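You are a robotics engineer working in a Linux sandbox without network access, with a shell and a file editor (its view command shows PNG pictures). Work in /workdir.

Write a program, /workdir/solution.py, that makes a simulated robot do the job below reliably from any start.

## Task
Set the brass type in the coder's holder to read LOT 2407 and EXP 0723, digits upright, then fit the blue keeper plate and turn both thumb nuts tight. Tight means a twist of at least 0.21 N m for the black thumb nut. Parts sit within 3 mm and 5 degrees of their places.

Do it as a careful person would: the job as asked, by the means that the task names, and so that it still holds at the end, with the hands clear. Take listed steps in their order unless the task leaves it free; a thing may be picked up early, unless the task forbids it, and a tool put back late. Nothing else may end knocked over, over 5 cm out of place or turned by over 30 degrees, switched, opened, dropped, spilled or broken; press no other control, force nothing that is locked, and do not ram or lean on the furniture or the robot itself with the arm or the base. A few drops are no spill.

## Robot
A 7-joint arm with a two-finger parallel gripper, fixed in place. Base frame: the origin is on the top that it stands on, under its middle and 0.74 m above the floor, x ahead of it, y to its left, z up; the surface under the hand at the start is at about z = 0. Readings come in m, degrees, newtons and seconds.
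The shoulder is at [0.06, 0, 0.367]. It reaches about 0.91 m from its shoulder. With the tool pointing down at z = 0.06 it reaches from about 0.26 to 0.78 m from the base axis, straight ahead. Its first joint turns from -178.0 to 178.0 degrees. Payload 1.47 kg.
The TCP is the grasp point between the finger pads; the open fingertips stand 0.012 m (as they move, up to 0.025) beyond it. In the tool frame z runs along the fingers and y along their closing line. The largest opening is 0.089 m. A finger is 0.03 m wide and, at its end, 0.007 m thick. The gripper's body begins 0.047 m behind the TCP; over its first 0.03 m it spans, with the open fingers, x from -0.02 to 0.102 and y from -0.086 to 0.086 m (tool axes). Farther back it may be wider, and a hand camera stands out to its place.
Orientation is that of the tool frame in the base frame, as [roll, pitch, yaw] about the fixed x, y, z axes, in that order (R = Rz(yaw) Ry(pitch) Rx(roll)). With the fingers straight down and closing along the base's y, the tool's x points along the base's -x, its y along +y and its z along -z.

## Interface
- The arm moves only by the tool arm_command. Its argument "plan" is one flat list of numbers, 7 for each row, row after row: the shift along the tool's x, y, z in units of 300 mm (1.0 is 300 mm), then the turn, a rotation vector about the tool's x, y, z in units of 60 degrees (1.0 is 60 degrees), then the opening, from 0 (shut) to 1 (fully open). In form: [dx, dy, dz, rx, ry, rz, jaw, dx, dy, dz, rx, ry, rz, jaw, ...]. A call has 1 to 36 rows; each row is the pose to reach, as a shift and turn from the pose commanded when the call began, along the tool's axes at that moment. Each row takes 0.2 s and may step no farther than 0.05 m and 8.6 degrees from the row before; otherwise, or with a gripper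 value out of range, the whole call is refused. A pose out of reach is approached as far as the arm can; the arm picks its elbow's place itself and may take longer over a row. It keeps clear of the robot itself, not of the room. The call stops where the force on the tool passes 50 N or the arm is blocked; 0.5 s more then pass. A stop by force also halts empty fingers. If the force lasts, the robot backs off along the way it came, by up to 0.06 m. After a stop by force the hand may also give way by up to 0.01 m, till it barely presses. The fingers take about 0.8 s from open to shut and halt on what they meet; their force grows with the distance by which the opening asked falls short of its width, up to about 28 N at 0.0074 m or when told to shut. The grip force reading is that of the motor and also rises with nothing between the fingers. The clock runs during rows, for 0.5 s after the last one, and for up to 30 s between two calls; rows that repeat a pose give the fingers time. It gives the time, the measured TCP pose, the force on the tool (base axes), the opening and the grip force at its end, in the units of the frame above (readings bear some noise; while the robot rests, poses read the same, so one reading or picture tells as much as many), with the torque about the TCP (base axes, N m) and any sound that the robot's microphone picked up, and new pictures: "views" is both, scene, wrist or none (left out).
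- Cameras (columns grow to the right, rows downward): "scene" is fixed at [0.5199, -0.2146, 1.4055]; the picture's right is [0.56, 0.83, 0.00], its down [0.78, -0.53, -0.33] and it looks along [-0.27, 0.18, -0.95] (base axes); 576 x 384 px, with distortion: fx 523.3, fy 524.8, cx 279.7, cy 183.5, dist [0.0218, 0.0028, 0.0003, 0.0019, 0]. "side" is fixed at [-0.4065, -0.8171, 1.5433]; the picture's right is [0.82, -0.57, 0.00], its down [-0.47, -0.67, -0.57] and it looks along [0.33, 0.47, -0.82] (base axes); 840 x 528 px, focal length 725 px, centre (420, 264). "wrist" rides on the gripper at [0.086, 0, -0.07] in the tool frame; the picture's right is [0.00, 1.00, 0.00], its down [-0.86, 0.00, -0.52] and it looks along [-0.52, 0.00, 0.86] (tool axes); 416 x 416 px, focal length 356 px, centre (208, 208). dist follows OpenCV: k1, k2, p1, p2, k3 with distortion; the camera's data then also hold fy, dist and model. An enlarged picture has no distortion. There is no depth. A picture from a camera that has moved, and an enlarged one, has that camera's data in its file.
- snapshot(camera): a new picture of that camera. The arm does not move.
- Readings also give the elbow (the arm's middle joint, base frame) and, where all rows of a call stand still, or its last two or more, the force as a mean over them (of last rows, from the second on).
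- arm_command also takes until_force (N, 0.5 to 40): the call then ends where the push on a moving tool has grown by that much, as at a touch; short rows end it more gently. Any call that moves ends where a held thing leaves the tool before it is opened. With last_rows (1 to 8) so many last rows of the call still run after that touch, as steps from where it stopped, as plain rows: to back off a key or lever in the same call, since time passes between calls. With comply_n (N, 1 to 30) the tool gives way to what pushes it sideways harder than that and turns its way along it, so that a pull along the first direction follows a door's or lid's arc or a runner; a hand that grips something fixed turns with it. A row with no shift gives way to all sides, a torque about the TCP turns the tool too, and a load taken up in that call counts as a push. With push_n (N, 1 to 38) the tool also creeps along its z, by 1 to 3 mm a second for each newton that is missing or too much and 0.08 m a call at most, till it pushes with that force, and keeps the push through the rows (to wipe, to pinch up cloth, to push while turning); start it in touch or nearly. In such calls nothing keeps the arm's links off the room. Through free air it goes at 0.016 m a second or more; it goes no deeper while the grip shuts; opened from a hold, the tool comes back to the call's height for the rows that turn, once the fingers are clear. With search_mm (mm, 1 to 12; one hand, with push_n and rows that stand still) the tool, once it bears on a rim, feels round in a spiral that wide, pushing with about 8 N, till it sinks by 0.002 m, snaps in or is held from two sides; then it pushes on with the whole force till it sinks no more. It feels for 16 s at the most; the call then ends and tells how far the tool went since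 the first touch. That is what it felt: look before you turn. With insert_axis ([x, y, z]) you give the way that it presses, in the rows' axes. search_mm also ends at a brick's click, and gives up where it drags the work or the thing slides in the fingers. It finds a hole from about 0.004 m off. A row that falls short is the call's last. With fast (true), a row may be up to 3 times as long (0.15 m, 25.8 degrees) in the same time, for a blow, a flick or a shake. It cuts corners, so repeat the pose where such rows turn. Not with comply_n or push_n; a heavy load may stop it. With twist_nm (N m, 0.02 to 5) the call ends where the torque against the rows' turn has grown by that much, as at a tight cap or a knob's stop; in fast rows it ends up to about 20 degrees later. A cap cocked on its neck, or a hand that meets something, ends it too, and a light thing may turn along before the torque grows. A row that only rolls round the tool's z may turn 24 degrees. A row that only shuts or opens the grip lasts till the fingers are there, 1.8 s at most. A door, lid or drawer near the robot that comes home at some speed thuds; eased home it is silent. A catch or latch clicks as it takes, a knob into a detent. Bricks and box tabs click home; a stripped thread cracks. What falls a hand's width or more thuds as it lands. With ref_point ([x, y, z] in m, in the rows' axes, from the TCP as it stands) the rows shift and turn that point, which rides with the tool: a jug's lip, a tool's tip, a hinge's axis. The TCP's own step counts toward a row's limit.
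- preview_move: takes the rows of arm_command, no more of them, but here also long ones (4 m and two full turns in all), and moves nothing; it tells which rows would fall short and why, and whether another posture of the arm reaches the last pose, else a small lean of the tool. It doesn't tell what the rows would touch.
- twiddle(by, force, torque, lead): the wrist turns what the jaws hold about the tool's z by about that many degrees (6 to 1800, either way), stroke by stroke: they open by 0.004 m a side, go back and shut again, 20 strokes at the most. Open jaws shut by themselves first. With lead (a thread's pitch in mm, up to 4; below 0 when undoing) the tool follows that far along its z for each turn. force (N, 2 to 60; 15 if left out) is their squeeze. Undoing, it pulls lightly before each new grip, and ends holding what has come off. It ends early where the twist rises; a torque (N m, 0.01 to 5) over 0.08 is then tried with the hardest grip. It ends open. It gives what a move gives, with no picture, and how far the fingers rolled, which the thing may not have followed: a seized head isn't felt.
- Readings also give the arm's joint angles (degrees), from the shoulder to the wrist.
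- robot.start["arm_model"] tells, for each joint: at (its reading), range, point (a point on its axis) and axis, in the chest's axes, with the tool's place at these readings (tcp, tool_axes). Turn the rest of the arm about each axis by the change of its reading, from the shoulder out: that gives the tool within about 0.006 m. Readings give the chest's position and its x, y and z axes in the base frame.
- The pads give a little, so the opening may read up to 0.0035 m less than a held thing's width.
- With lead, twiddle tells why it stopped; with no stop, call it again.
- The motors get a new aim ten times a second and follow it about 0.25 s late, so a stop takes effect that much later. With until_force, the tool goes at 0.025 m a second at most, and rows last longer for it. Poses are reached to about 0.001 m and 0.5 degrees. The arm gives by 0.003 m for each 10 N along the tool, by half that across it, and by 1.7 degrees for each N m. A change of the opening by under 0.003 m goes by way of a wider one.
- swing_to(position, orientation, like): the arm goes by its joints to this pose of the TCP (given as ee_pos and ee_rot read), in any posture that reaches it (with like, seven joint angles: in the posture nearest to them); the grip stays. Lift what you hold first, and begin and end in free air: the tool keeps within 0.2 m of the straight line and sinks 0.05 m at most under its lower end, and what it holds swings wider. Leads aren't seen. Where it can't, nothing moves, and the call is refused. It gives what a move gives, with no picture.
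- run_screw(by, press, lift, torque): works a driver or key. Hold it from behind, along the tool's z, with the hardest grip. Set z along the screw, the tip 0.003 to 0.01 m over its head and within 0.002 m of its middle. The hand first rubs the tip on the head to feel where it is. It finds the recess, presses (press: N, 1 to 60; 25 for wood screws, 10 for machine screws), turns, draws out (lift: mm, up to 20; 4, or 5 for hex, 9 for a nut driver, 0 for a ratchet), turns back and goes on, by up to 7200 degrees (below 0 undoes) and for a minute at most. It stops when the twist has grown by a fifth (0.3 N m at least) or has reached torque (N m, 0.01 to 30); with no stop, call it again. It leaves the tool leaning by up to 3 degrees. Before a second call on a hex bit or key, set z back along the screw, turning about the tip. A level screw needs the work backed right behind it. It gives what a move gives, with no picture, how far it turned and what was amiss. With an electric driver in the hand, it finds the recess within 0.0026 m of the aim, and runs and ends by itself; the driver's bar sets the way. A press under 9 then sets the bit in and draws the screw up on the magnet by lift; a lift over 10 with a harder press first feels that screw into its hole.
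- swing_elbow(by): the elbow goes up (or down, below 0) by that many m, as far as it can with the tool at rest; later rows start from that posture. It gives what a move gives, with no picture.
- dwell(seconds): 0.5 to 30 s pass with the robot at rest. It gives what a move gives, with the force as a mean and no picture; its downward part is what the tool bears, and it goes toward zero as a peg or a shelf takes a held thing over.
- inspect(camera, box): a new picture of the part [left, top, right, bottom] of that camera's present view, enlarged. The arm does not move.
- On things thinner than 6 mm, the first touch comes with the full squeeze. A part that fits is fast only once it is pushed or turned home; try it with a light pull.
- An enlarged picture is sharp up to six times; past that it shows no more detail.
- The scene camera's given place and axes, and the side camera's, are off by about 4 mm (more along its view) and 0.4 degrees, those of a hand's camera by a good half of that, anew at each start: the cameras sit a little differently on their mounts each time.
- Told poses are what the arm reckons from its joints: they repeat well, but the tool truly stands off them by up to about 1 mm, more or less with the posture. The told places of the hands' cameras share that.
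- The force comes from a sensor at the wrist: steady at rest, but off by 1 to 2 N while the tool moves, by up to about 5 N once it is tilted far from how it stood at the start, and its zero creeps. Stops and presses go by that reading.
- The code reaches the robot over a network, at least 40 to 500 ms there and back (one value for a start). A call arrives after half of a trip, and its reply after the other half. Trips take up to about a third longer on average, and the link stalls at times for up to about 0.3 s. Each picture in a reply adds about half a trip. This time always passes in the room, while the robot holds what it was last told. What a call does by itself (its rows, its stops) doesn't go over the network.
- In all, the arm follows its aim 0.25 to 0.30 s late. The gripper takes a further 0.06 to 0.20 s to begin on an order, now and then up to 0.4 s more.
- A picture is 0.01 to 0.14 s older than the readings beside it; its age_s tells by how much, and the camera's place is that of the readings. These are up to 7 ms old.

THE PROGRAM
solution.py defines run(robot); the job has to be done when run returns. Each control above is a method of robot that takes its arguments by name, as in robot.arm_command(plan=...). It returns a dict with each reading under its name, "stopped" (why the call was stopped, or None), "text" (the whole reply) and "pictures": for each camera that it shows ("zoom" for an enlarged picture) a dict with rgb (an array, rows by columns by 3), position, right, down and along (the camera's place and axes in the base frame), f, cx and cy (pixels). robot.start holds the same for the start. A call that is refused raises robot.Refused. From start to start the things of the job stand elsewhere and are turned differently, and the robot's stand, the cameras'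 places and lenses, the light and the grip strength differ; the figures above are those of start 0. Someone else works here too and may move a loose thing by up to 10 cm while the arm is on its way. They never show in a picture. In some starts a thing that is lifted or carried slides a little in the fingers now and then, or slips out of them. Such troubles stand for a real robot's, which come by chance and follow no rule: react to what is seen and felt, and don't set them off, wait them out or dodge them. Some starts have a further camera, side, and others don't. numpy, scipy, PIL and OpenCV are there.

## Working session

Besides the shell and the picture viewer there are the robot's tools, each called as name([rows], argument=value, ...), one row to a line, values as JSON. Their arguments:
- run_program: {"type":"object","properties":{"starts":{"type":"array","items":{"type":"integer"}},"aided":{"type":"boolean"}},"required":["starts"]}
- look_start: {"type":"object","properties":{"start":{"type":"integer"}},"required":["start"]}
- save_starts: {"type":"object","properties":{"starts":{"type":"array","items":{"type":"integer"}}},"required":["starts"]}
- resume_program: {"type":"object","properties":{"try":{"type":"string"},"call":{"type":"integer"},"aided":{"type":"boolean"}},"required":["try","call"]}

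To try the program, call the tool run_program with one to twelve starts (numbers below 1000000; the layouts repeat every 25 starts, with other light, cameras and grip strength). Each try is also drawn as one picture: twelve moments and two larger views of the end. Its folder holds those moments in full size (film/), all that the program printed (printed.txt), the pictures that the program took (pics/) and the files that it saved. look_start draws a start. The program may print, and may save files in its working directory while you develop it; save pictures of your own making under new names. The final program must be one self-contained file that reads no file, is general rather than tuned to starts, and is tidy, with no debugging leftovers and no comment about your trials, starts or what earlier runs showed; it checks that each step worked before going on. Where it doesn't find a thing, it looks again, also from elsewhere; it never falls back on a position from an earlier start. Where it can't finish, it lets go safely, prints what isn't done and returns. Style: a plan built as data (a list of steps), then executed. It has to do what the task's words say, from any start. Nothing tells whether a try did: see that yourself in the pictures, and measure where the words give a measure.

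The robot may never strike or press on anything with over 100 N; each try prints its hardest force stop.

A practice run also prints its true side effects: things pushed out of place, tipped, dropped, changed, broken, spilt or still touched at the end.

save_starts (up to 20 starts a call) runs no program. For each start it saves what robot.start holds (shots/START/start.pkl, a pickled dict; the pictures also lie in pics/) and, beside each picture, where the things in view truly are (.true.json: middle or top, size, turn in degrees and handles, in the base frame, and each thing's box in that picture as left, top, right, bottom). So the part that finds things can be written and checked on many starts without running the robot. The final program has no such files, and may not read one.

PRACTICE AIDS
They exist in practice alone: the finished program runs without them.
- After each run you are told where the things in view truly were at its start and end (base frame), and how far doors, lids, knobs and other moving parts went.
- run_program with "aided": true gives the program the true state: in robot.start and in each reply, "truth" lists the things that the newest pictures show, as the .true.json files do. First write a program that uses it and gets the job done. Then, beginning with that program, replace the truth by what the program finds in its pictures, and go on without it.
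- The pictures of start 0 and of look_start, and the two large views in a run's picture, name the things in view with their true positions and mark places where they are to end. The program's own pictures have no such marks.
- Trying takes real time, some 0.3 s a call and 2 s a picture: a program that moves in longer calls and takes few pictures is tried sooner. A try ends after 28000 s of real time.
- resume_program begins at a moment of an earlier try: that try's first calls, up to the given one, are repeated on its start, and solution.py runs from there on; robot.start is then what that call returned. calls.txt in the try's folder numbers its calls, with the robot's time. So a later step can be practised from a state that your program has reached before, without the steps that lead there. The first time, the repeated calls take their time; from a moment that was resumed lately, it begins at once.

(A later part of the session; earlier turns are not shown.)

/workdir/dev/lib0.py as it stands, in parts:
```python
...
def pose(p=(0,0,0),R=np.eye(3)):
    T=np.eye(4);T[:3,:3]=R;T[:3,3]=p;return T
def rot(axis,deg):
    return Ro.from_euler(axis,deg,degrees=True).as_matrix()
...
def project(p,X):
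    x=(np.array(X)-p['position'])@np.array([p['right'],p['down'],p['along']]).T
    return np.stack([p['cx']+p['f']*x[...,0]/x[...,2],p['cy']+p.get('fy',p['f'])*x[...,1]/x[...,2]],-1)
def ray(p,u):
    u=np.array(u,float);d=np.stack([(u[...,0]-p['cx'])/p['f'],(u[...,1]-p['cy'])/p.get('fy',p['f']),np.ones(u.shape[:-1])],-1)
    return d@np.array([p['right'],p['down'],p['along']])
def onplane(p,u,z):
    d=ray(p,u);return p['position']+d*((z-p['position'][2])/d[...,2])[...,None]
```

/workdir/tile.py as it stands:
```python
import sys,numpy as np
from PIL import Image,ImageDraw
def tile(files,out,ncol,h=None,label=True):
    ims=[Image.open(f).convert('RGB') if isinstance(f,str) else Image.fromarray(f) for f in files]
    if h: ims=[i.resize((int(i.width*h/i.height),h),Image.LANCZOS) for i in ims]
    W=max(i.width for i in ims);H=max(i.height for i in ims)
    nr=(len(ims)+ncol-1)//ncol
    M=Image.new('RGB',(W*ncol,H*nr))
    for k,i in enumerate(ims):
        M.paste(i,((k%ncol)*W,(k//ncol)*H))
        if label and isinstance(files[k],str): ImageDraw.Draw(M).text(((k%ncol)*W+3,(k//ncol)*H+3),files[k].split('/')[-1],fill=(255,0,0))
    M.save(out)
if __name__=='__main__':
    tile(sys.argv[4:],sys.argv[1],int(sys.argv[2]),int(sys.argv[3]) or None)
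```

```bash
cd /workdir; ls runs/005_start1 runs/005_start1/pics | tr '\n' ' '; head -75 runs/005_start1/printed.txt | cut -c1-250; python3 tile.py pics/t.png 4 0 $(ls runs/005_start1/pics/*.png | sed -n 5,20p)
```

```text
runs/005_start1: calls.txt film film.png pics printed.txt solution.py  runs/005_start1/pics: 000_scene.json 000_scene.png 000_side.json 000_side.png 000_wrist.json 000_wrist.png 002_wrist.json 002_wrist.png 005_wrist.json 005_wrist.png 006_zoom.json 006_zoom.png 007_zoom.json 007_zoom.png 008_zoom.json 008_zoom.png 011_wrist.json 011_wrist.png 012_zoom.json 012_zoom.png 013_zoom.json 013_zoom.png 014_zoom.json 014_zoom.png 017_wrist.json 017_wrist.png 018_zoom.json 018_zoom.png 019_zoom.json 019_zoom.png 020_zoom.json 020_zoom.png 022_wrist.json 022_wrist.png 023_zoom.json 023_zoom.png 024_zoom.json 024_zoom.png 025_zoom.json 025_zoom.png 028_wrist.json 028_wrist.png 029_zoom.json 029_zoom.png 030_zoom.json 030_zoom.png 031_zoom.json 031_zoom.png 033_zoom.json 033_zoom.png 034_zoom.json 034_zoom.png 036_zoom.json 036_zoom.png 037_wrist.json 037_wrist.png 042_zoom.json 042_zoom.png 043_zoom.json 043_zoom.png 045_zoom.json 045_zoom.png 046_wrist.json 046_wrist.png 050_zoom.json 050_zoom.png 052_zoom.json 052_zoom.png 054_zoom.json 054_zoom.png 057_zoom.json 057_zoom.png 059_zoom.json 059_zoom.png ik [-34.8  -4.2  -0.  126.3   0.   57.9 145.2] 3.068513397242877e-16
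sw t 3.4 [0.4199, -0.2502, 0.2997] [-179.8, 0.0, -179.8] q [-33.8, -4.3, -0.9, 126.4, -0.3, 57.8, 145.3] F [0.1, -0.3, 0.1] [0.04, 0.01, 0.0] w 0.0888 0.1 None []
[ 0.5418 -0.2342  0.1911]
ik [-26.   22.    0.  111.7  -0.   46.2 109.1] 3.4793852557451197e-16
view t 5.2 [0.542, -0.2338, 0.1912] [-180.0, 0.1, -135.1] q [-27.2, 22.0, 1.4, 111.7, -0.5, 46.2, 109.5] F [-0.2, 0.1, 0.3] [-0.03, -0.03, -0.01] w 0.0888 0.1 None []
[[ 1.     -0.0017 -0.0017 -0.0005]
 [ 0.0017  1.     -0.      0.0001]
 [ 0.0017  0.      1.     -0.0001]
 [ 0.      0.      0.      1.    ]]
[[-0.0007 -0.8549 -0.5187  0.085 ]
 [ 1.     -0.001   0.0004 -0.0001]
 [-0.0009 -0.5187  0.8549 -0.0695]
 [ 0.      0.      0.      1.    ]]
[ 0.5418 -0.1578  0.1911]
ik [ -18.1   17.3   -0.   118.8    0.    43.9 -153.2] 4.0419125040143834e-16
view t 11.5 [0.5419, -0.1575, 0.1916] [179.9, 0.0, 134.7] q [-19.9, 17.3, 1.9, 118.8, -0.7, 43.8, -152.4] F [-0.2, 0.2, -0.1] [-0.02, -0.04, 0.0] w 0.0888 0.1 None []
[[ 1.     -0.0052 -0.      0.0001]
 [ 0.0052  1.      0.0017  0.0003]
 [ 0.     -0.0017  1.     -0.0005]
 [ 0.      0.      0.      1.    ]]
[[ 0.0003 -0.8561 -0.5167  0.0854]
 [ 1.     -0.0005  0.0014  0.0009]
 [-0.0015 -0.5168  0.8561 -0.0697]
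 [ 0.      0.      0.      1.    ]]
[ 0.5991 -0.196   0.1989]
ik [-16.9  49.7  -0.1  63.4  -7.   90.9 164.4] 2.037456952950526e-16
view t 19.0 [0.5988, -0.1957, 0.1989] [-179.9, -24.9, 179.9] q [-14.8, 49.6, -3.6, 63.7, -4.7, 90.6, 163.3] F [-0.4, 0.2, 0.2] [-0.03, -0.08, -0.01] w 0.0888 0.0 None []
[[ 1.     -0.0016 -0.0017  0.0003]
 [ 0.0016  1.     -0.001   0.0003]
 [ 0.0017  0.001   1.      0.0001]
 [ 0.      0.      0.      1.    ]]
[[ 0.0001 -0.8557 -0.5175  0.0843]
 [ 1.     -0.0005  0.001   0.0002]
 [-0.0011 -0.5175  0.8557 -0.0703]
 [ 0.      0.      0.      1.    ]]
[ 0.5875 -0.2035  0.1996]
ik [-19.2  19.7  -0.7 118.5 -12.7  28.8  35.6] 1.2244788266446328e-16
view t 22.8 [0.5877, -0.2032, 0.1994] [-179.8, -14.9, -44.9] q [-18.7, 19.7, -1.2, 118.4, -11.9, 28.8, 34.9] F [-0.1, 0.0, -0.3] [0.0, -0.05, 0.01] w 0.0888 0.0 None []
[[ 1.      0.0017 -0.0018 -0.0001]
 [-0.0017  1.     -0.0039 -0.0004]
 [ 0.0017  0.0039  1.      0.0002]
 [ 0.      0.      0.      1.    ]]
[[-0.0013 -0.8556 -0.5176  0.086 ]
 [ 1.     -0.001  -0.001  -0.0006]
 [ 0.0003 -0.5176  0.8556 -0.0698]
 [ 0.      0.      0.      1.    ]]
[ 0.6045 -0.1715  0.1466]
ik [ -8.2  45.9  -0.3  81.1 -24.6  73.4 138. ] 2.569442308319849e-16
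view t 26.1 [0.605, -0.1712, 0.146] [180.0, -30.1, -135.0] q [-8.9, 46.2, 0.8, 80.8, -25.3, 73.8, 138.4] F [-0.4, 0.2, -0.1] [-0.03, -0.07, 0.01] w 0.0888 0.0 None []
[[ 1.      0.      0.0017 -0.0007]
 [-0.      1.      0.     -0.0001]
 [-0.0017  0.      1.      0.0003]
 [ 0.      0.      0.      1.    ]]
[[-0.     -0.8551 -0.5185  0.0848]
 [ 1.0001 -0.0008  0.0013 -0.0004]
 [-0.0015 -0.5185  0.855  -0.0703]
 [ 0.      0.      0.      1.    ]]
36.001139402389526
ik [-49.2  36.2   0.1  96.6  -0.1  47.2 106.9] 2.8787049607220465e-16
 t 28.2 [0.4496, -0.4495, 0.1498] [180.0, 0.1, -156.0] q [-48.7, 36.1, -0.4, 96.8, 0.5, 47.1, 106.6] F [-0.6, 0.0, -0.1] [-0.02, -0.07, 0.0] w 0.0888 0.0 None []
 t 29.8 [0.4499, -0.4497, 0.1501] [-179.9, 0.0, -155.9] q [-48.6, 36.1, -0.5, 96.7, 0.4, 47.1, 106.6] F [-0.1, 0.1, 0.1] [-0.02, -0.02, -0.01] w 0.02 0.1 None ['mean force: [-0.16, 0.1, 0.12]', "joints allow a turn about the tool's z of: [100.0, -310
ik [ -49.1   36.2    0.    96.6   -0.    47.2 -163.1] 1.845095930833537e-16
 t 37.8 [0.4498, -0.4498, 0.1497] [180.0, 0.0, 114.0] q [-50.9, 36.2, 2.2, 96.6, -1.7, 47.2, -162.0] F [-0.3, 0.0, -0.2] [0.0, -0.05, -0.01] w 0.0888 0.0 None []
 t 39.4 [0.4498, -0.4497, 0.1496] [180.0, 0.0, 113.9] q [-50.9, 36.2, 2.2, 96.6, -1.7, 47.2, -162.0] F [-0.5, -0.1, 0.1] [0.01, -0.08, -0.01] w 0.02 0.1 None ['mean force: [-0.28, 0.0, -0.1]', "joints allow a turn about the tool's z of: [360.0, -40.0
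ik [-45.4  51.8  -0.   73.    0.   55.2 164.6] 2.857849391532915e-16
 t 48.3 [0.5263, -0.4727, 0.1281] [179.9, 0.0, 150.2] q [-43.7, 51.8, -2.5, 73.1, 2.6, 55.2, 163.0] F [-0.3, -0.1, 0.1] [0.01, -0.05, 0.0] w 0.0884 0.1 None []
ik [-69.8  45.5  15.1 123.4 -23.4 -24.4 172.1] 3.9549691669767756e-16
 t 50.8 [0.4661, -0.438, 0.0822] [-179.8, 40.0, 150.1] q [-73.4, 46.2, 20.9, 124.3, -13.8, -23.8, 161.2] F [-0.3, 0.0, -0.3] [-0.02, -0.1, 0.02] w 0.0884 0.1 None []
ik [-30.5  13.8  -3.5 135.7   1.6  30.4 174. ] 0.004013375556338966
 t 52.8 [0.4229, -0.2451, 0.137] [180.0, 0.2, 149.9] q [-28.5, 13.8, -5.4, 135.8, 2.6, 30.3, 174.3] F [0.1, 0.0, -0.4] [0.0, 0.0, 0.0] w 0.0884 0.2 None []
ik [-31.3  12.6  -1.3 144.6 156.6   7.7  18.5] 3.55731476362109e-16
 t 56.7 [0.3731, -0.221, 0.1069] [-179.7, 30.1, 153.2] q [-28.0, 12.5, -4.2, 144.7, 156.1, 7.9, 19.5] F [-0.4, -0.4, -0.5] [0.03, -0.11, 0.05] w 0.0884 0.0 None []
ik [-54.1  33.    0.1 111.6  32.9  54.9  39.1] 2.6267316462049456e-16
 t 60.1 [0.409, -0.3337, 0.1064] [-179.7, 30.1, -117.0] q [-53.2, 33.0, -0.9, 111.7, 33.9, 55.0, 38.4] F [0.2, 0.0, -0.1] [-0.01, 0.03, 0.01] w 0.0884 0.2 None []
ik [ -29.2   80.7    0.6   13.8   -0.6   84.4 -167.1] 0.03512019168946422
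```

View /workdir/pics/t.png

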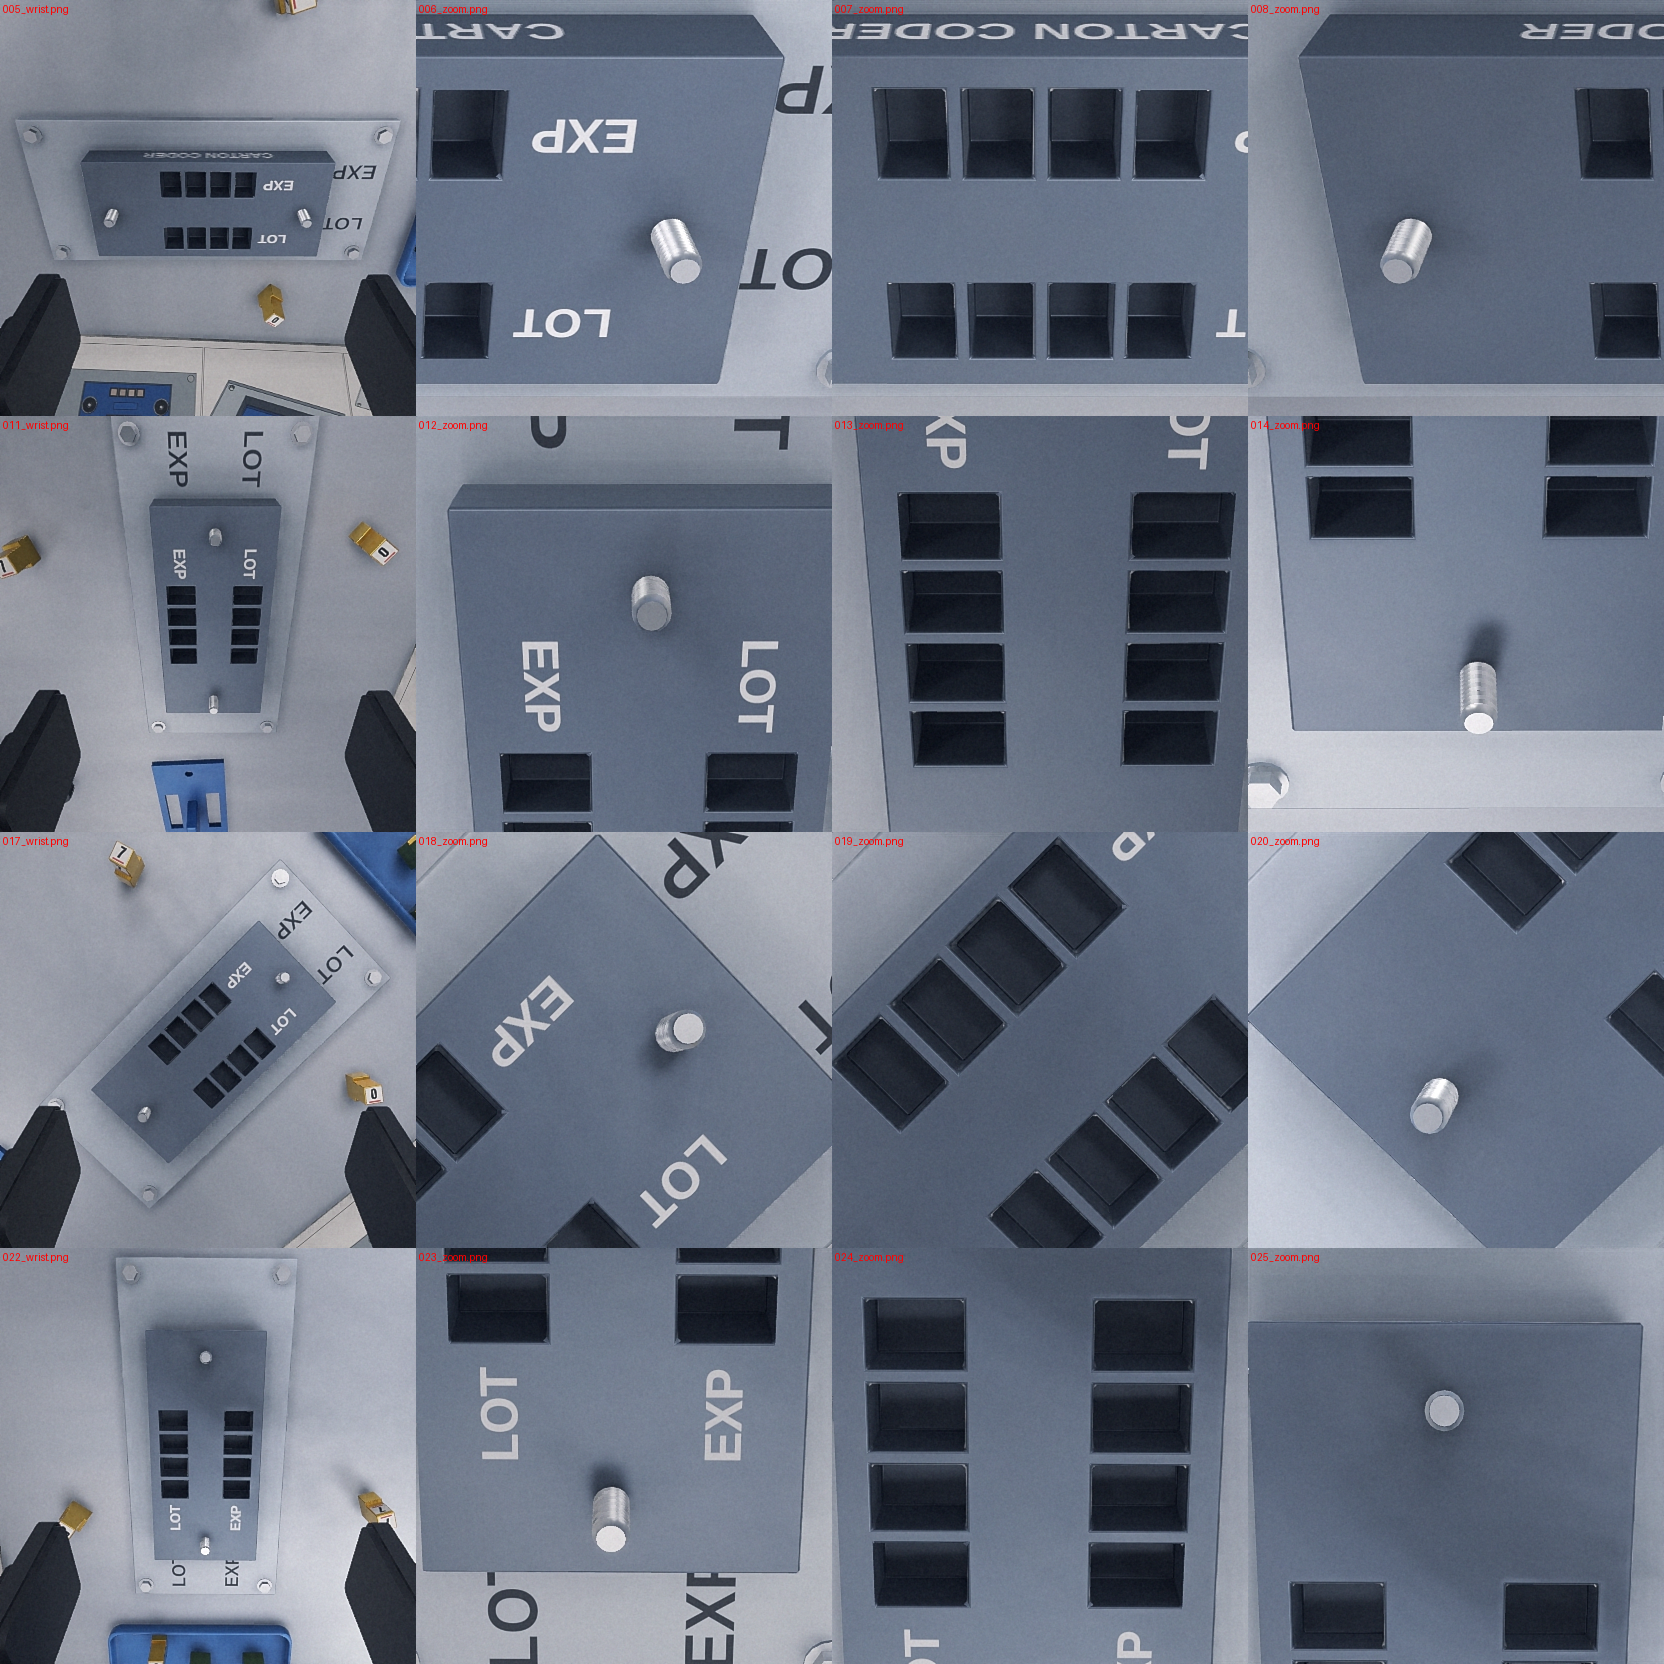

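```bash
cd /workdir/runs/005_start1/pics; python3 /workdir/tile.py /workdir/pics/t.png 2 0 033_zoom.png 036_zoom.png 042_zoom.png 045_zoom.png; python3 /workdir/tile.py /workdir/pics/t2.png 4 0 046_wrist.png 050_zoom.png 052_zoom.png 054_zoom.png 057_zoom.png 059_zoom.png 030_zoom.png 002_wrist.png
```

```text
(no output)
```

View /workdir/pics/t.png

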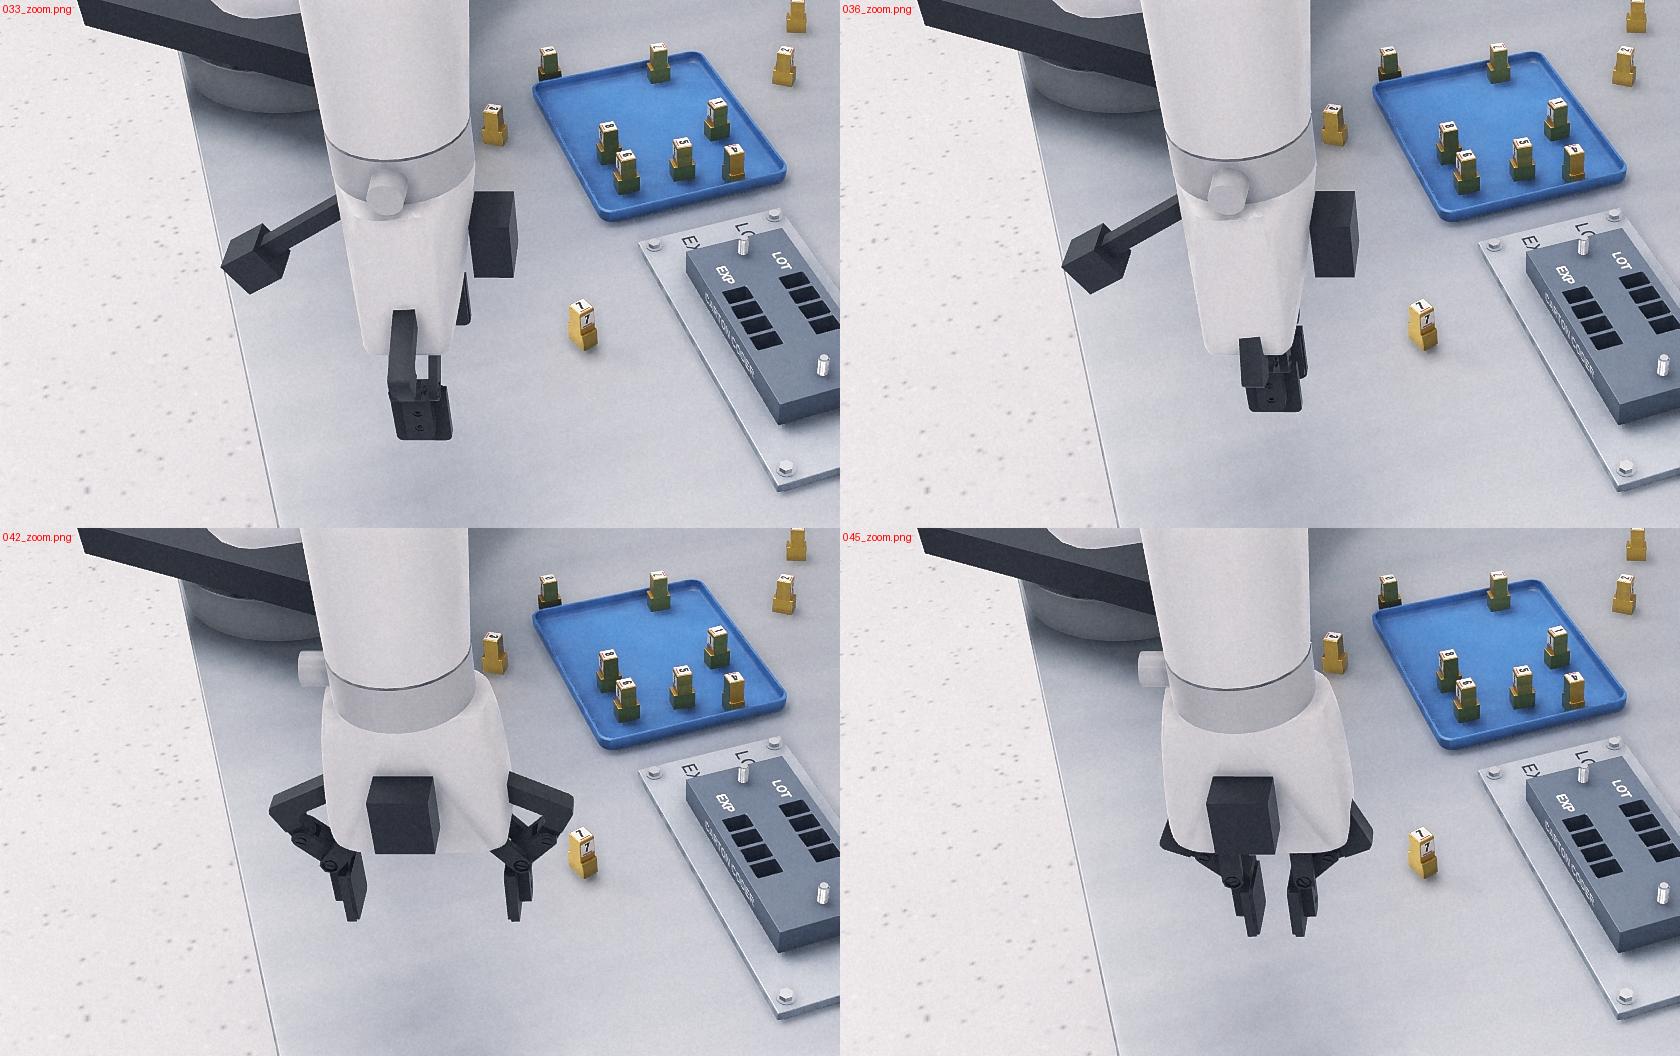

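View /workdir/pics/t2.png

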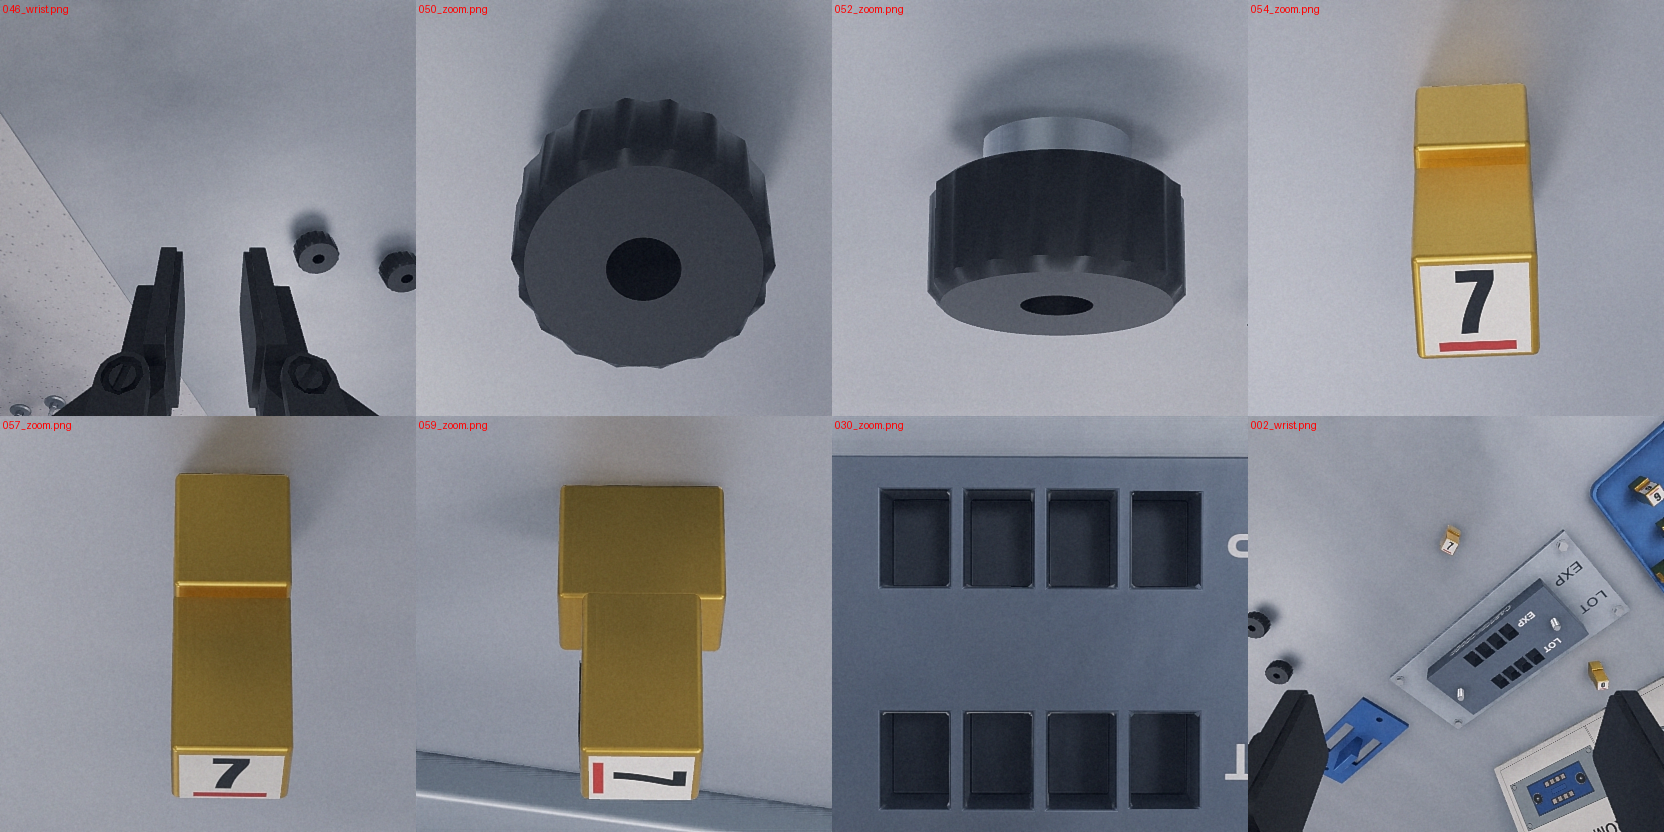

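```bash
cd /workdir; cat > dev/meas.py <<'E'
import sys,json,glob;sys.path.insert(0,'/workdir/dev')
from lib0 import *
from scipy.optimize import least_squares
from scipy import ndimage as ndi
from PIL import Image
def load(run,n):
    f=glob.glob(f'/workdir/runs/{run}/pics/{n:03d}_*.json')[0];p={k:np.array(v) for k,v in json.load(open(f)).items()}
    p['rgb']=np.array(Image.open(f[:-4]+'png').convert('RGB'));return p
def corr(p,d):
    R=np.array([p['right'],p['down'],p['along']]).T;q=dict(p)
    q['position']=p['position']+R@d[:3];R=R@Ro.from_rotvec(d[3:6]).as_matrix();q['right'],q['down'],q['along']=R.T;return q
def rect(cx,cy,w,h,z,n=6,m=0.7):
    t=np.linspace(-m,m,n);P=[];N=[]
    for s in(-1,1):
        P+=[[cx+s*w/2,cy+a*h/2,z] for a in t];N+=[[s,0,0]]*n
        P+=[[cx+a*w/2,cy+s*h/2,z] for a in t];N+=[[0,s,0]]*n
    return np.array(P),np.array(N,float)
def search(p,img,X,N,rng,sign=1):
    u=project(p,X);t=project(p,X+1e-4*np.cross(N,[0,0,1]))-u;n=np.stack([t[:,1],-t[:,0]],1);n/=np.linalg.norm(n,axis=1)[:,None]
    dn=((project(p,X+1e-3*N)-u)*n).sum(1);n*=np.sign(dn)[:,None]
    s=np.linspace(-1,1,41)[None]*rng*1e3*abs(dn)[:,None]
    pts=u[:,None]+s[...,None]*n[:,None]
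    v=ndi.map_coordinates(img,[pts[...,1]-.5,pts[...,0]-.5],order=1,cval=np.nan)
    g=np.gradient(v,axis=1);g=g*sign if sign else abs(g);ok=np.isfinite(g).all(1);g=np.nan_to_num(g);k=np.clip(g.argmax(1),1,39);i=np.arange(len(k))
    a,b,c=g[i,k-1],g[i,k],g[i,k+1];o=np.clip(.5*(a-c)/(a-2*b+c-1e-9),-1,1)
    return u+(s[i,k]+o*(s[:,1]-s[:,0]))[:,None]*n,n,ok&(k>1)&(k<39)
def ortho(p,T,z,w,h,res):
    xs=(np.arange(int(w/res))+.5)*res-w/2;ys=h/2-(np.arange(int(h/res))+.5)*res
    X=np.stack(np.broadcast_arrays(xs[None],ys[:,None],z),-1)@T[:3,:3].T+T[:3,3];u=project(p,X)-.5
    return cv2.remap(p['rgb'],u[...,0].astype('f4'),u[...,1].astype('f4'),cv2.INTER_CUBIC)
def tri(ps,us):
    A=np.zeros((3,3));b=np.zeros(3)
    for p,u in zip(ps,us):
        d=ray(p,u);d/=np.linalg.norm(d);M=np.eye(3)-np.outer(d,d);A+=M;b+=M@p['position']
    return np.linalg.solve(A,b)
if __name__=='__main__':
    P=[load('005_start1',n) for n in (6,7,8,12,13,14,18,19,20,23,24,25,29,30,31)]
    G=[ndi.gaussian_filter(p['rgb'].mean(2),1) for p in P]
    def model(x):
        T=pose([x[0],x[1],x[2]],rot('z',x[3]));pitch,row,w,h,L,W=x[4:10]
        R=[rect((i-1.5)*pitch,s*row/2,w,h,0) for i in range(4) for s in(-1,1)]+[rect(0,0,L,W,0,30,.95)]
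        return np.vstack([r[0] for r in R])@T[:3,:3].T+T[:3,3],np.vstack([r[1] for r in R])@T[:3,:3].T
    x=np.array([.58,-.196,.03,-45,.018,.048,.0155,.0215,.18,.083,0,0,0,0,0,0])
    for rng in (.004,.003,.002,.001,.001):
        X,N=model(x);obs=[search(corr(p,x[10:]),g,X,N,rng) for p,g in zip(P,G)]
        def res(x):
            X,_=model(x);return np.concatenate([((project(corr(p,x[10:]),X)-u)*n).sum(1)[ok] for p,(u,n,ok) in zip(P,obs)])
        r=least_squares(res,x,loss='cauchy',f_scale=rng*1000,x_scale=[.001]*3+[1]+[.001]*12);x=r.x
        print(x[:4],x[4:10]*1e3,x[10:13]*1e3,np.degrees(x[13:]),np.median(abs(r.fun)))
    X,N=model(x)
    for p,(u,n,ok) in zip(P,obs):
        e=((project(corr(p,x[10:]),X)-u)*n).sum(1)[ok];print(np.linalg.lstsq(n[ok][abs(e)<2],e[abs(e)<2])[0].round(2),end='')
    pickle.dump(x,open('/workdir/dev/x1.pkl','wb'))
E
python3 dev/meas.py
```

```text
[  0.5809  -0.1972   0.0298 -43.5195] [ 17.9548  49.5768  15.2502  23.242  178.9406  79.9256] [-3.2909 -0.867   0.8573] [ 0.0967  0.481  -1.6401] 1.4232480433449615
[  0.5809  -0.1974   0.0298 -43.9613] [ 17.9458  49.6658  15.2164  23.0864 178.5677  79.5766] [-2.749  -1.2965  1.1368] [ 0.0427  0.3099 -1.1802] 0.930234094762266
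[  0.5809  -0.1973   0.0297 -43.9454] [ 17.9461  49.944   15.2303  23.0545 178.7079  79.5338] [-2.8729 -1.1923  1.0507] [ 0.066   0.3405 -1.2068] 0.8737668401155958
[  0.5809  -0.1973   0.0296 -43.8218] [ 17.9398  49.8111  15.2341  23.0499 178.683   79.4576] [-2.923  -1.1395  1.2663] [ 0.0836  0.3536 -1.3262] 0.774181578428083
[  0.5809  -0.1974   0.0295 -43.8031] [ 17.9383  49.7209  15.2282  23.1024 178.6494  79.4519] [-2.9393 -1.1826  1.3783] [ 0.078   0.3562 -1.3447] 0.7428245296841849
[-0.37  0.3 ][-0.61  0.07][-0.2   0.56][ 0.06 -0.23][-0.01 -0.14][0.07 0.6 ][-0.55 -0.43][ 0.43 -0.43][ 0.19 -0.44][-0.07 -0.13][ 0.3  -0.11][0.03 0.3 ][0.1  0.51][0.02 0.12][0.1  0.16]
```

```bash
cd /workdir; cat > dev/m2.py <<'E'
from meas import *
sys.path.insert(0,'/workdir');from tile import tile
x=pickle.load(open('/workdir/dev/x1.pkl','rb'))
T=pose([.58,-.196,0],rot('z',-45))
ims=[]
for n in (7,13,19,24,30,28):
    p=load('005_start1',n);o=ortho(p,T,.03,.1,.1,.0002).copy()
    for k in range(0,500,50): o[k,::3]=(255,0,0);o[::3,k]=(255,0,0)
    ims.append(o)
tile(ims,'/workdir/pics/t.png',3)
E
cd dev; python3 m2.py
```

```text
(no output)
```

View /workdir/pics/t.png

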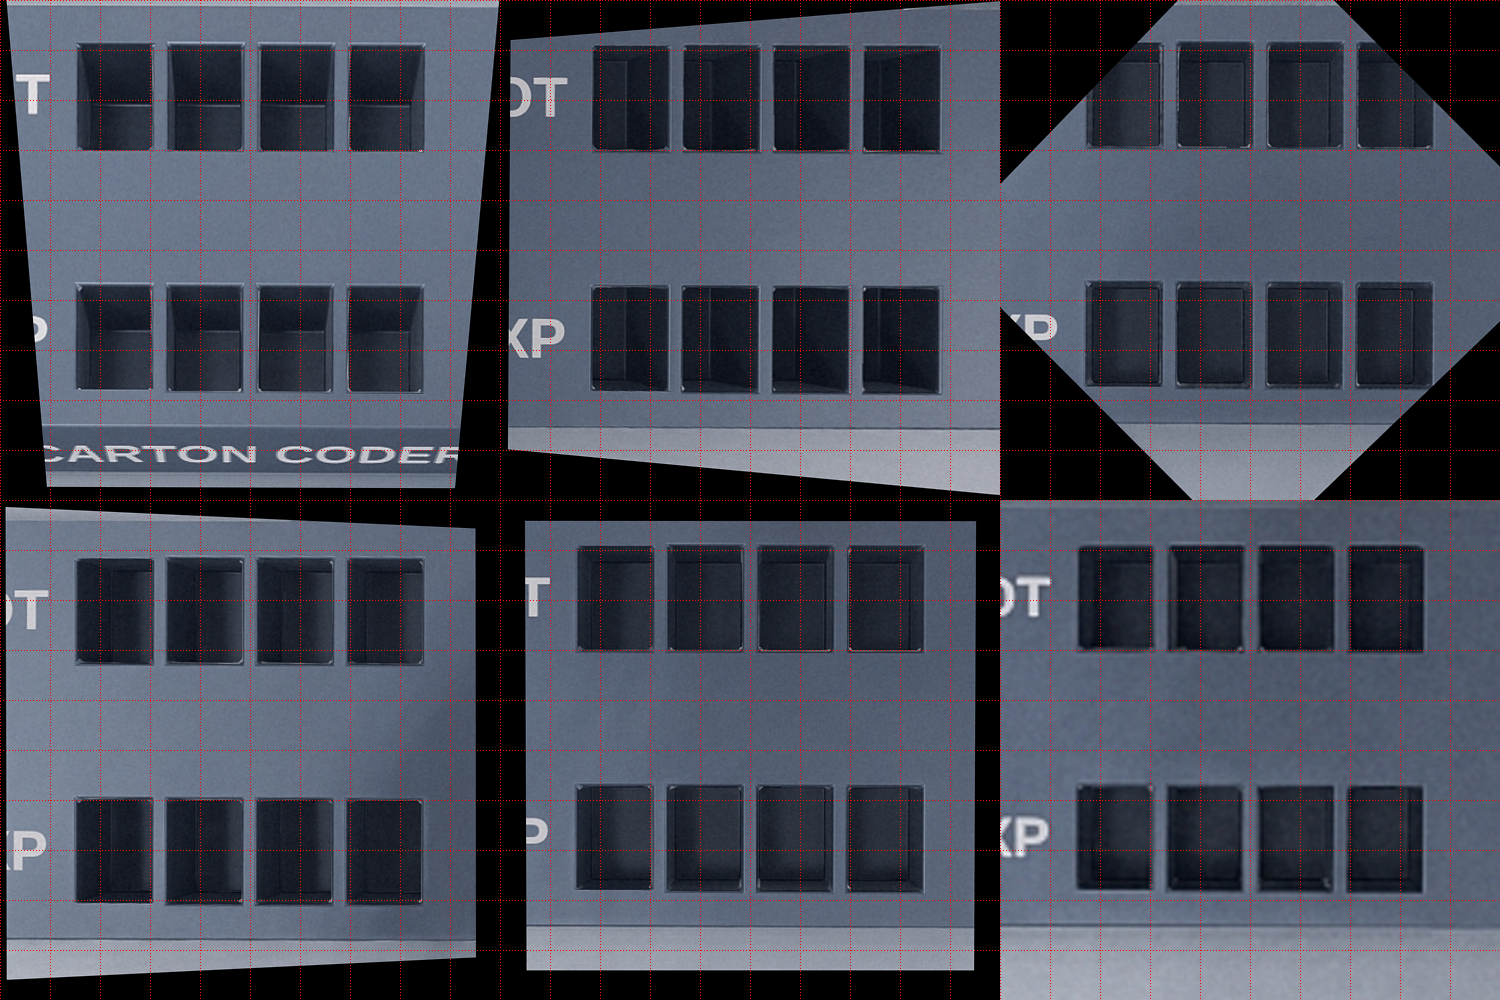

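```bash
cd /workdir/dev; sed -i 's/x=np.array(\[.58,-.196,.03,-45,.018,.048,.0155,.0215,.18,.083,0,0,0,0,0,0\])/x=np.array([.5809,-.1962,.03,-45.3,.018,.048,.015,.021,.18,.084,-.0015,0,0,0,0,0])/; s/for rng in (.004,.003,.002,.001,.001)/for rng in (.002,.002,.0015,.001,.001)/' meas.py; python3 meas.py; cat > m2.py <<'E'
from meas import *
sys.path.insert(0,'/workdir');from tile import tile
x=pickle.load(open('/workdir/dev/x1.pkl','rb'));d=x[10:]
T=pose([x[0],x[1],0],rot('z',x[3]));Ti=np.linalg.inv(T)
L=lambda n:corr(load('005_start1',n),d)
loc=lambda X:((Ti[:3,:3]@X+Ti[:3,3])*1e3).round(2)
print('stud L top',loc(tri([L(6),L(12),L(18),L(23)],[[685-416,271],[652-416,615-416],[688-416,1028-832],[611-416,1538-1248]])))
print('stud R top',loc(tri([L(8),L(14),L(20),L(25)],[[1399-1248,270],[1478-1248,722-416],[1428-1248,1117-832],[1444-1248,1410-1248]])))
for name,us in dict(a=[[400,121],[110,0],[280,859-832],None],b=[[362,260],None,[390,978-832],None],c=[[52,260],[277,731-416],[149,1207-832],[115,1258-1248]],d=[[15,120],[150,732-416],None,[297,1260-1248]]).items():
    ps=[L(n) for n,u in zip((5,11,17,22),us) if u and u[1]>0];print(name,loc(tri(ps,[u for u in us if u and u[1]>0])))
print('block front bottom',loc(onplane(L(6),[753-416,14],.006)),loc(onplane(L(6),[753-416,14],.008)))
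# type
print('type label',[(tri([L(54),L(57),L(59)],us)*1e3).round(2) for us in ([[1420-1248,265],[178,755-416],[695-416,757-416]],[[1530-1248,262],[287,755-416],[694-416,800-416]],[[1424-1248,355],[179,797-416],[587-416,756-416]],[[1532-1248,350],[284,798-416],[589-416,799-416]])])
X=tri([L(50),L(52)],[[644-416,269],[1057-832,305]]);print('nut',X)
for n,us in ((50,[[606-416,269],[682-416,269],[524-416,269],[764-416,269],[511-416,260],[776-416,265]]),):
    P=onplane(L(n),us,X[2]);print(np.linalg.norm(P-X,axis=1)*1e3)
p=L(52);dr=p['along'].copy();dr[2]=0;dr/=np.linalg.norm(dr)
for r in (.009,.015):
    print(r,[(z,project(p,[*(X[:2]-dr[:2]*r),z*1e-3])[1].round()) for z in (0,4,5,6,7,8,18,19,20)])
print(project(p,[*(X[:2]+p['right'][:2]*.009),0]))
ims=[ortho(L(n),T,z,.3,.15,.0003).copy() for n,z in ((28,.006),(28,.03),(5,.006),(22,.006))]
for o in ims:
    for k in range(0,1000,100): o[::3,k]=(255,0,0)
    for k in range(50,500,100): o[k,::3]=(255,0,0)
tile(ims[:2],'/workdir/pics/t.png',1)
E
python3 m2.py
```

```text
[  0.5805  -0.1968   0.0299 -45.8483] [ 17.8175  48.5143  15.1323  21.6432 177.7271  82.6871] [-0.2184  1.6131  2.4439] [ 0.5209 -0.1845  0.5416] 1.96015419249099
[  0.5805  -0.1976   0.0299 -44.0956] [ 17.9377  49.4952  15.1868  22.2846 178.5913  80.9653] [-2.6867 -0.8683  1.1234] [ 0.1185  0.3097 -1.0681] 1.0512408318885573
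[  0.5807  -0.1976   0.0296 -44.0115] [ 17.9467  49.7691  15.2113  22.4809 178.622   79.9842] [-2.6832 -1.4727  1.3637] [ 0.0227  0.2956 -1.1427] 0.9166845634490237
[  0.5807  -0.1975   0.0294 -43.925 ] [ 17.9515  49.8913  15.2107  22.656  178.7031  79.812 ] [-2.8214 -1.3912  1.4636] [ 0.0495  0.325  -1.2169] 0.7751681789593365
[  0.5808  -0.1975   0.0293 -43.8936] [ 17.947   49.9031  15.2128  22.7763 178.6815  79.6768] [-2.8335 -1.3139  1.535 ] [ 0.0672  0.3289 -1.2603] 0.7558818258506796
[-0.18 -0.13][-0.55  0.09][-0.21  0.58][-0.08 -0.2 ][ 0.17 -0.12][-0.1   0.46][0.21 0.44][ 0.47 -0.41][ 0.35 -0.18][ 0.19 -0.13][ 0.38 -0.06][0.06 0.34][0.1 0.4][-0.01  0.14][ 0.07 -0.1 ]stud L top [-71.83   5.41  44.07]
stud R top [71.67  5.31 44.15]
a [-138.58  -59.      6.21]
b [-139.21   69.42    6.17]
c [139.91  70.01   5.23]
d [138.67 -58.78   6.22]
block front bottom [-89.51 -35.88   6.  ] [-88.81 -36.7    8.  ]
type label [array([ 439.92, -260.55,   35.67]), array([ 445.16, -249.56,   35.65]), array([ 450.69, -265.99,   35.69]), array([ 456.1 , -254.9 ,   35.57])]
nut [ 0.5519 -0.4864  0.0202]
[ 4.3012  4.3951 13.6868 13.7754 15.1805 15.1364]
0.009 [(0, np.float64(117.0)), (4, np.float64(149.0)), (5, np.float64(157.0)), (6, np.float64(165.0)), (7, np.float64(173.0)), (8, np.float64(181.0)), (18, np.float64(265.0)), (19, np.float64(273.0)), (20, np.float64(282.0))]
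0.015 [(0, np.float64(97.0)), (4, np.float64(130.0)), (5, np.float64(138.0)), (6, np.float64(147.0)), (7, np.float64(155.0)), (8, np.float64(163.0)), (18, np.float64(249.0)), (19, np.float64(257.0)), (20, np.float64(266.0))]
[302.8126 145.7105]
```

View /workdir/pics/t.png

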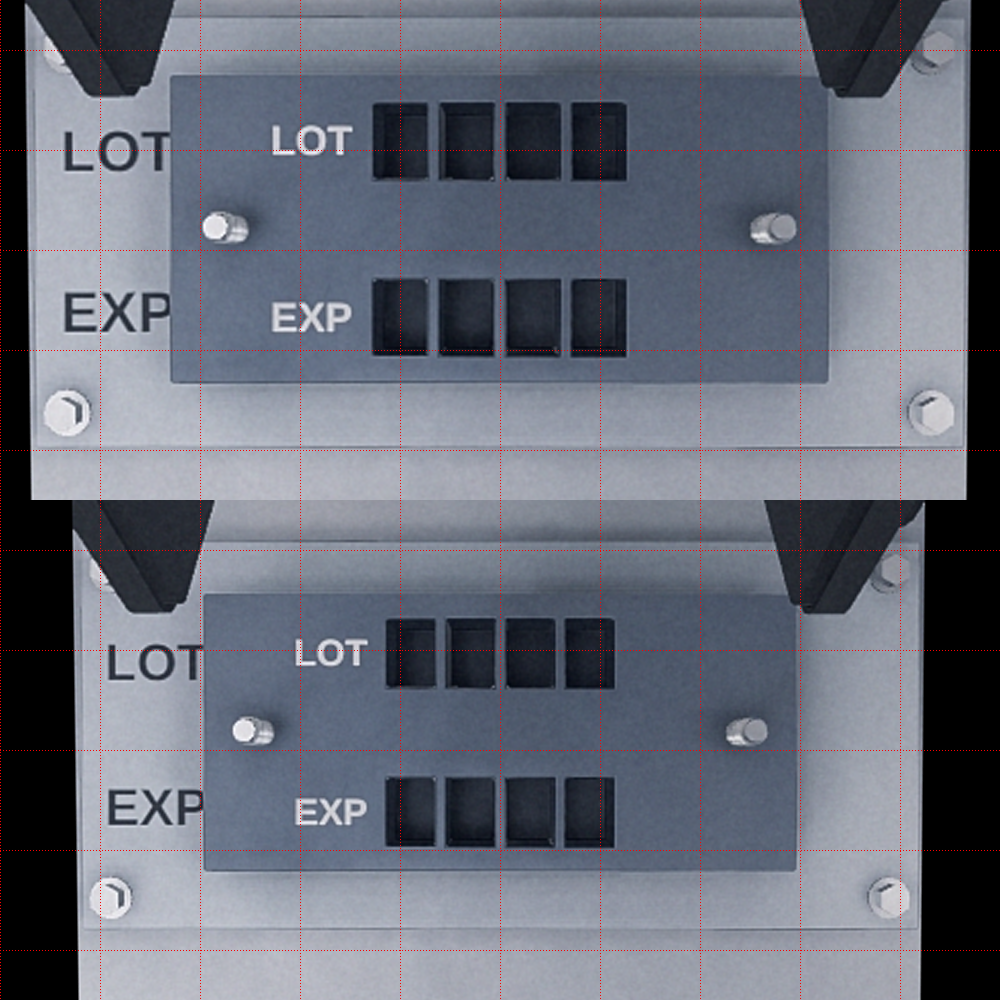

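```bash
cd /workdir/dev; sed -i 's/x=np.array(\[.5809,-.1962,.03,-45.3,.018,.048,.015,.021,.18,.084,-.0015,0,0,0,0,0\])/x=np.array([.5852,-.1928,.03,-45.3,.018,.048,.015,.021,.18,.084,-.0015,0,0,0,0,0])/' meas.py; python3 meas.py; echo; python3 m2.py
```

```text
[  0.5845  -0.1936   0.0294 -44.2499] [ 17.9697  47.8747  15.2321  21.1516 179.0511  83.575 ] [-2.5998 -0.8119  1.0641] [ 0.1692  0.2771 -0.9335] 0.5170910812020597
[  0.5845  -0.1936   0.0295 -44.2065] [ 17.924   47.7534  15.1896  21.1    178.4815  83.3522] [-2.6666 -0.9784  1.6155] [ 0.1293  0.2911 -0.9682] 0.5518408621265414
[  0.5845  -0.1936   0.0295 -44.2071] [ 17.9269  47.7414  15.195   21.1139 178.5147  83.3893] [-2.6628 -0.9314  1.6048] [ 0.1401  0.2905 -0.9724] 0.5368265827931167
[  0.5845  -0.1936   0.0294 -44.1465] [ 17.9346  47.7408  15.2169  21.1449 178.6649  83.4748] [-2.7397 -0.8292  1.4836] [ 0.1645  0.3074 -1.0325] 0.5206037862925741
[  0.5845  -0.1936   0.0294 -44.1535] [ 17.9369  47.7513  15.2234  21.1495 178.6853  83.4798] [-2.726  -0.8191  1.4542] [ 0.1666  0.3046 -1.0255] 0.5449798398276822
[-0.54 -0.01][-0.47  0.21][-0.36 -0.04][-0.18 -0.4 ][ 0.13 -0.18][0.23 0.7 ][-0.21 -0.07][ 0.38 -0.67][ 0.19 -0.26][-0.01 -0.06][ 0.17 -0.01][0.23 0.3 ][0.12 0.72][0.06 0.12][0.15 0.09]
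stud L top [-71.79  -0.04  44.22]
stud R top [71.66 -0.06 44.17]
a [-138.63  -64.51    6.46]
b [-139.31   63.95    6.26]
c [139.98  64.76   4.91]
d [138.81 -64.14   5.92]
block front bottom [-89.61 -41.29   6.  ] [-88.91 -42.1    8.  ]
type label [array([ 439.94, -260.58,   35.84]), array([ 445.22, -249.62,   35.83]), array([ 450.7 , -266.05,   35.83]), array([ 456.15, -254.99,   35.72])]
nut [ 0.5519 -0.4864  0.0203]
[ 4.292   4.4053 13.6769 13.7882 15.1718 15.1492]
0.009 [(0, np.float64(116.0)), (4, np.float64(148.0)), (5, np.float64(156.0)), (6, np.float64(164.0)), (7, np.float64(172.0)), (8, np.float64(181.0)), (18, np.float64(264.0)), (19, np.float64(272.0)), (20, np.float64(280.0))]
0.015 [(0, np.float64(96.0)), (4, np.float64(129.0)), (5, np.float64(137.0)), (6, np.float64(146.0)), (7, np.float64(154.0)), (8, np.float64(162.0)), (18, np.float64(247.0)), (19, np.float64(256.0)), (20, np.float64(265.0))]
[302.2186 144.7442]
```

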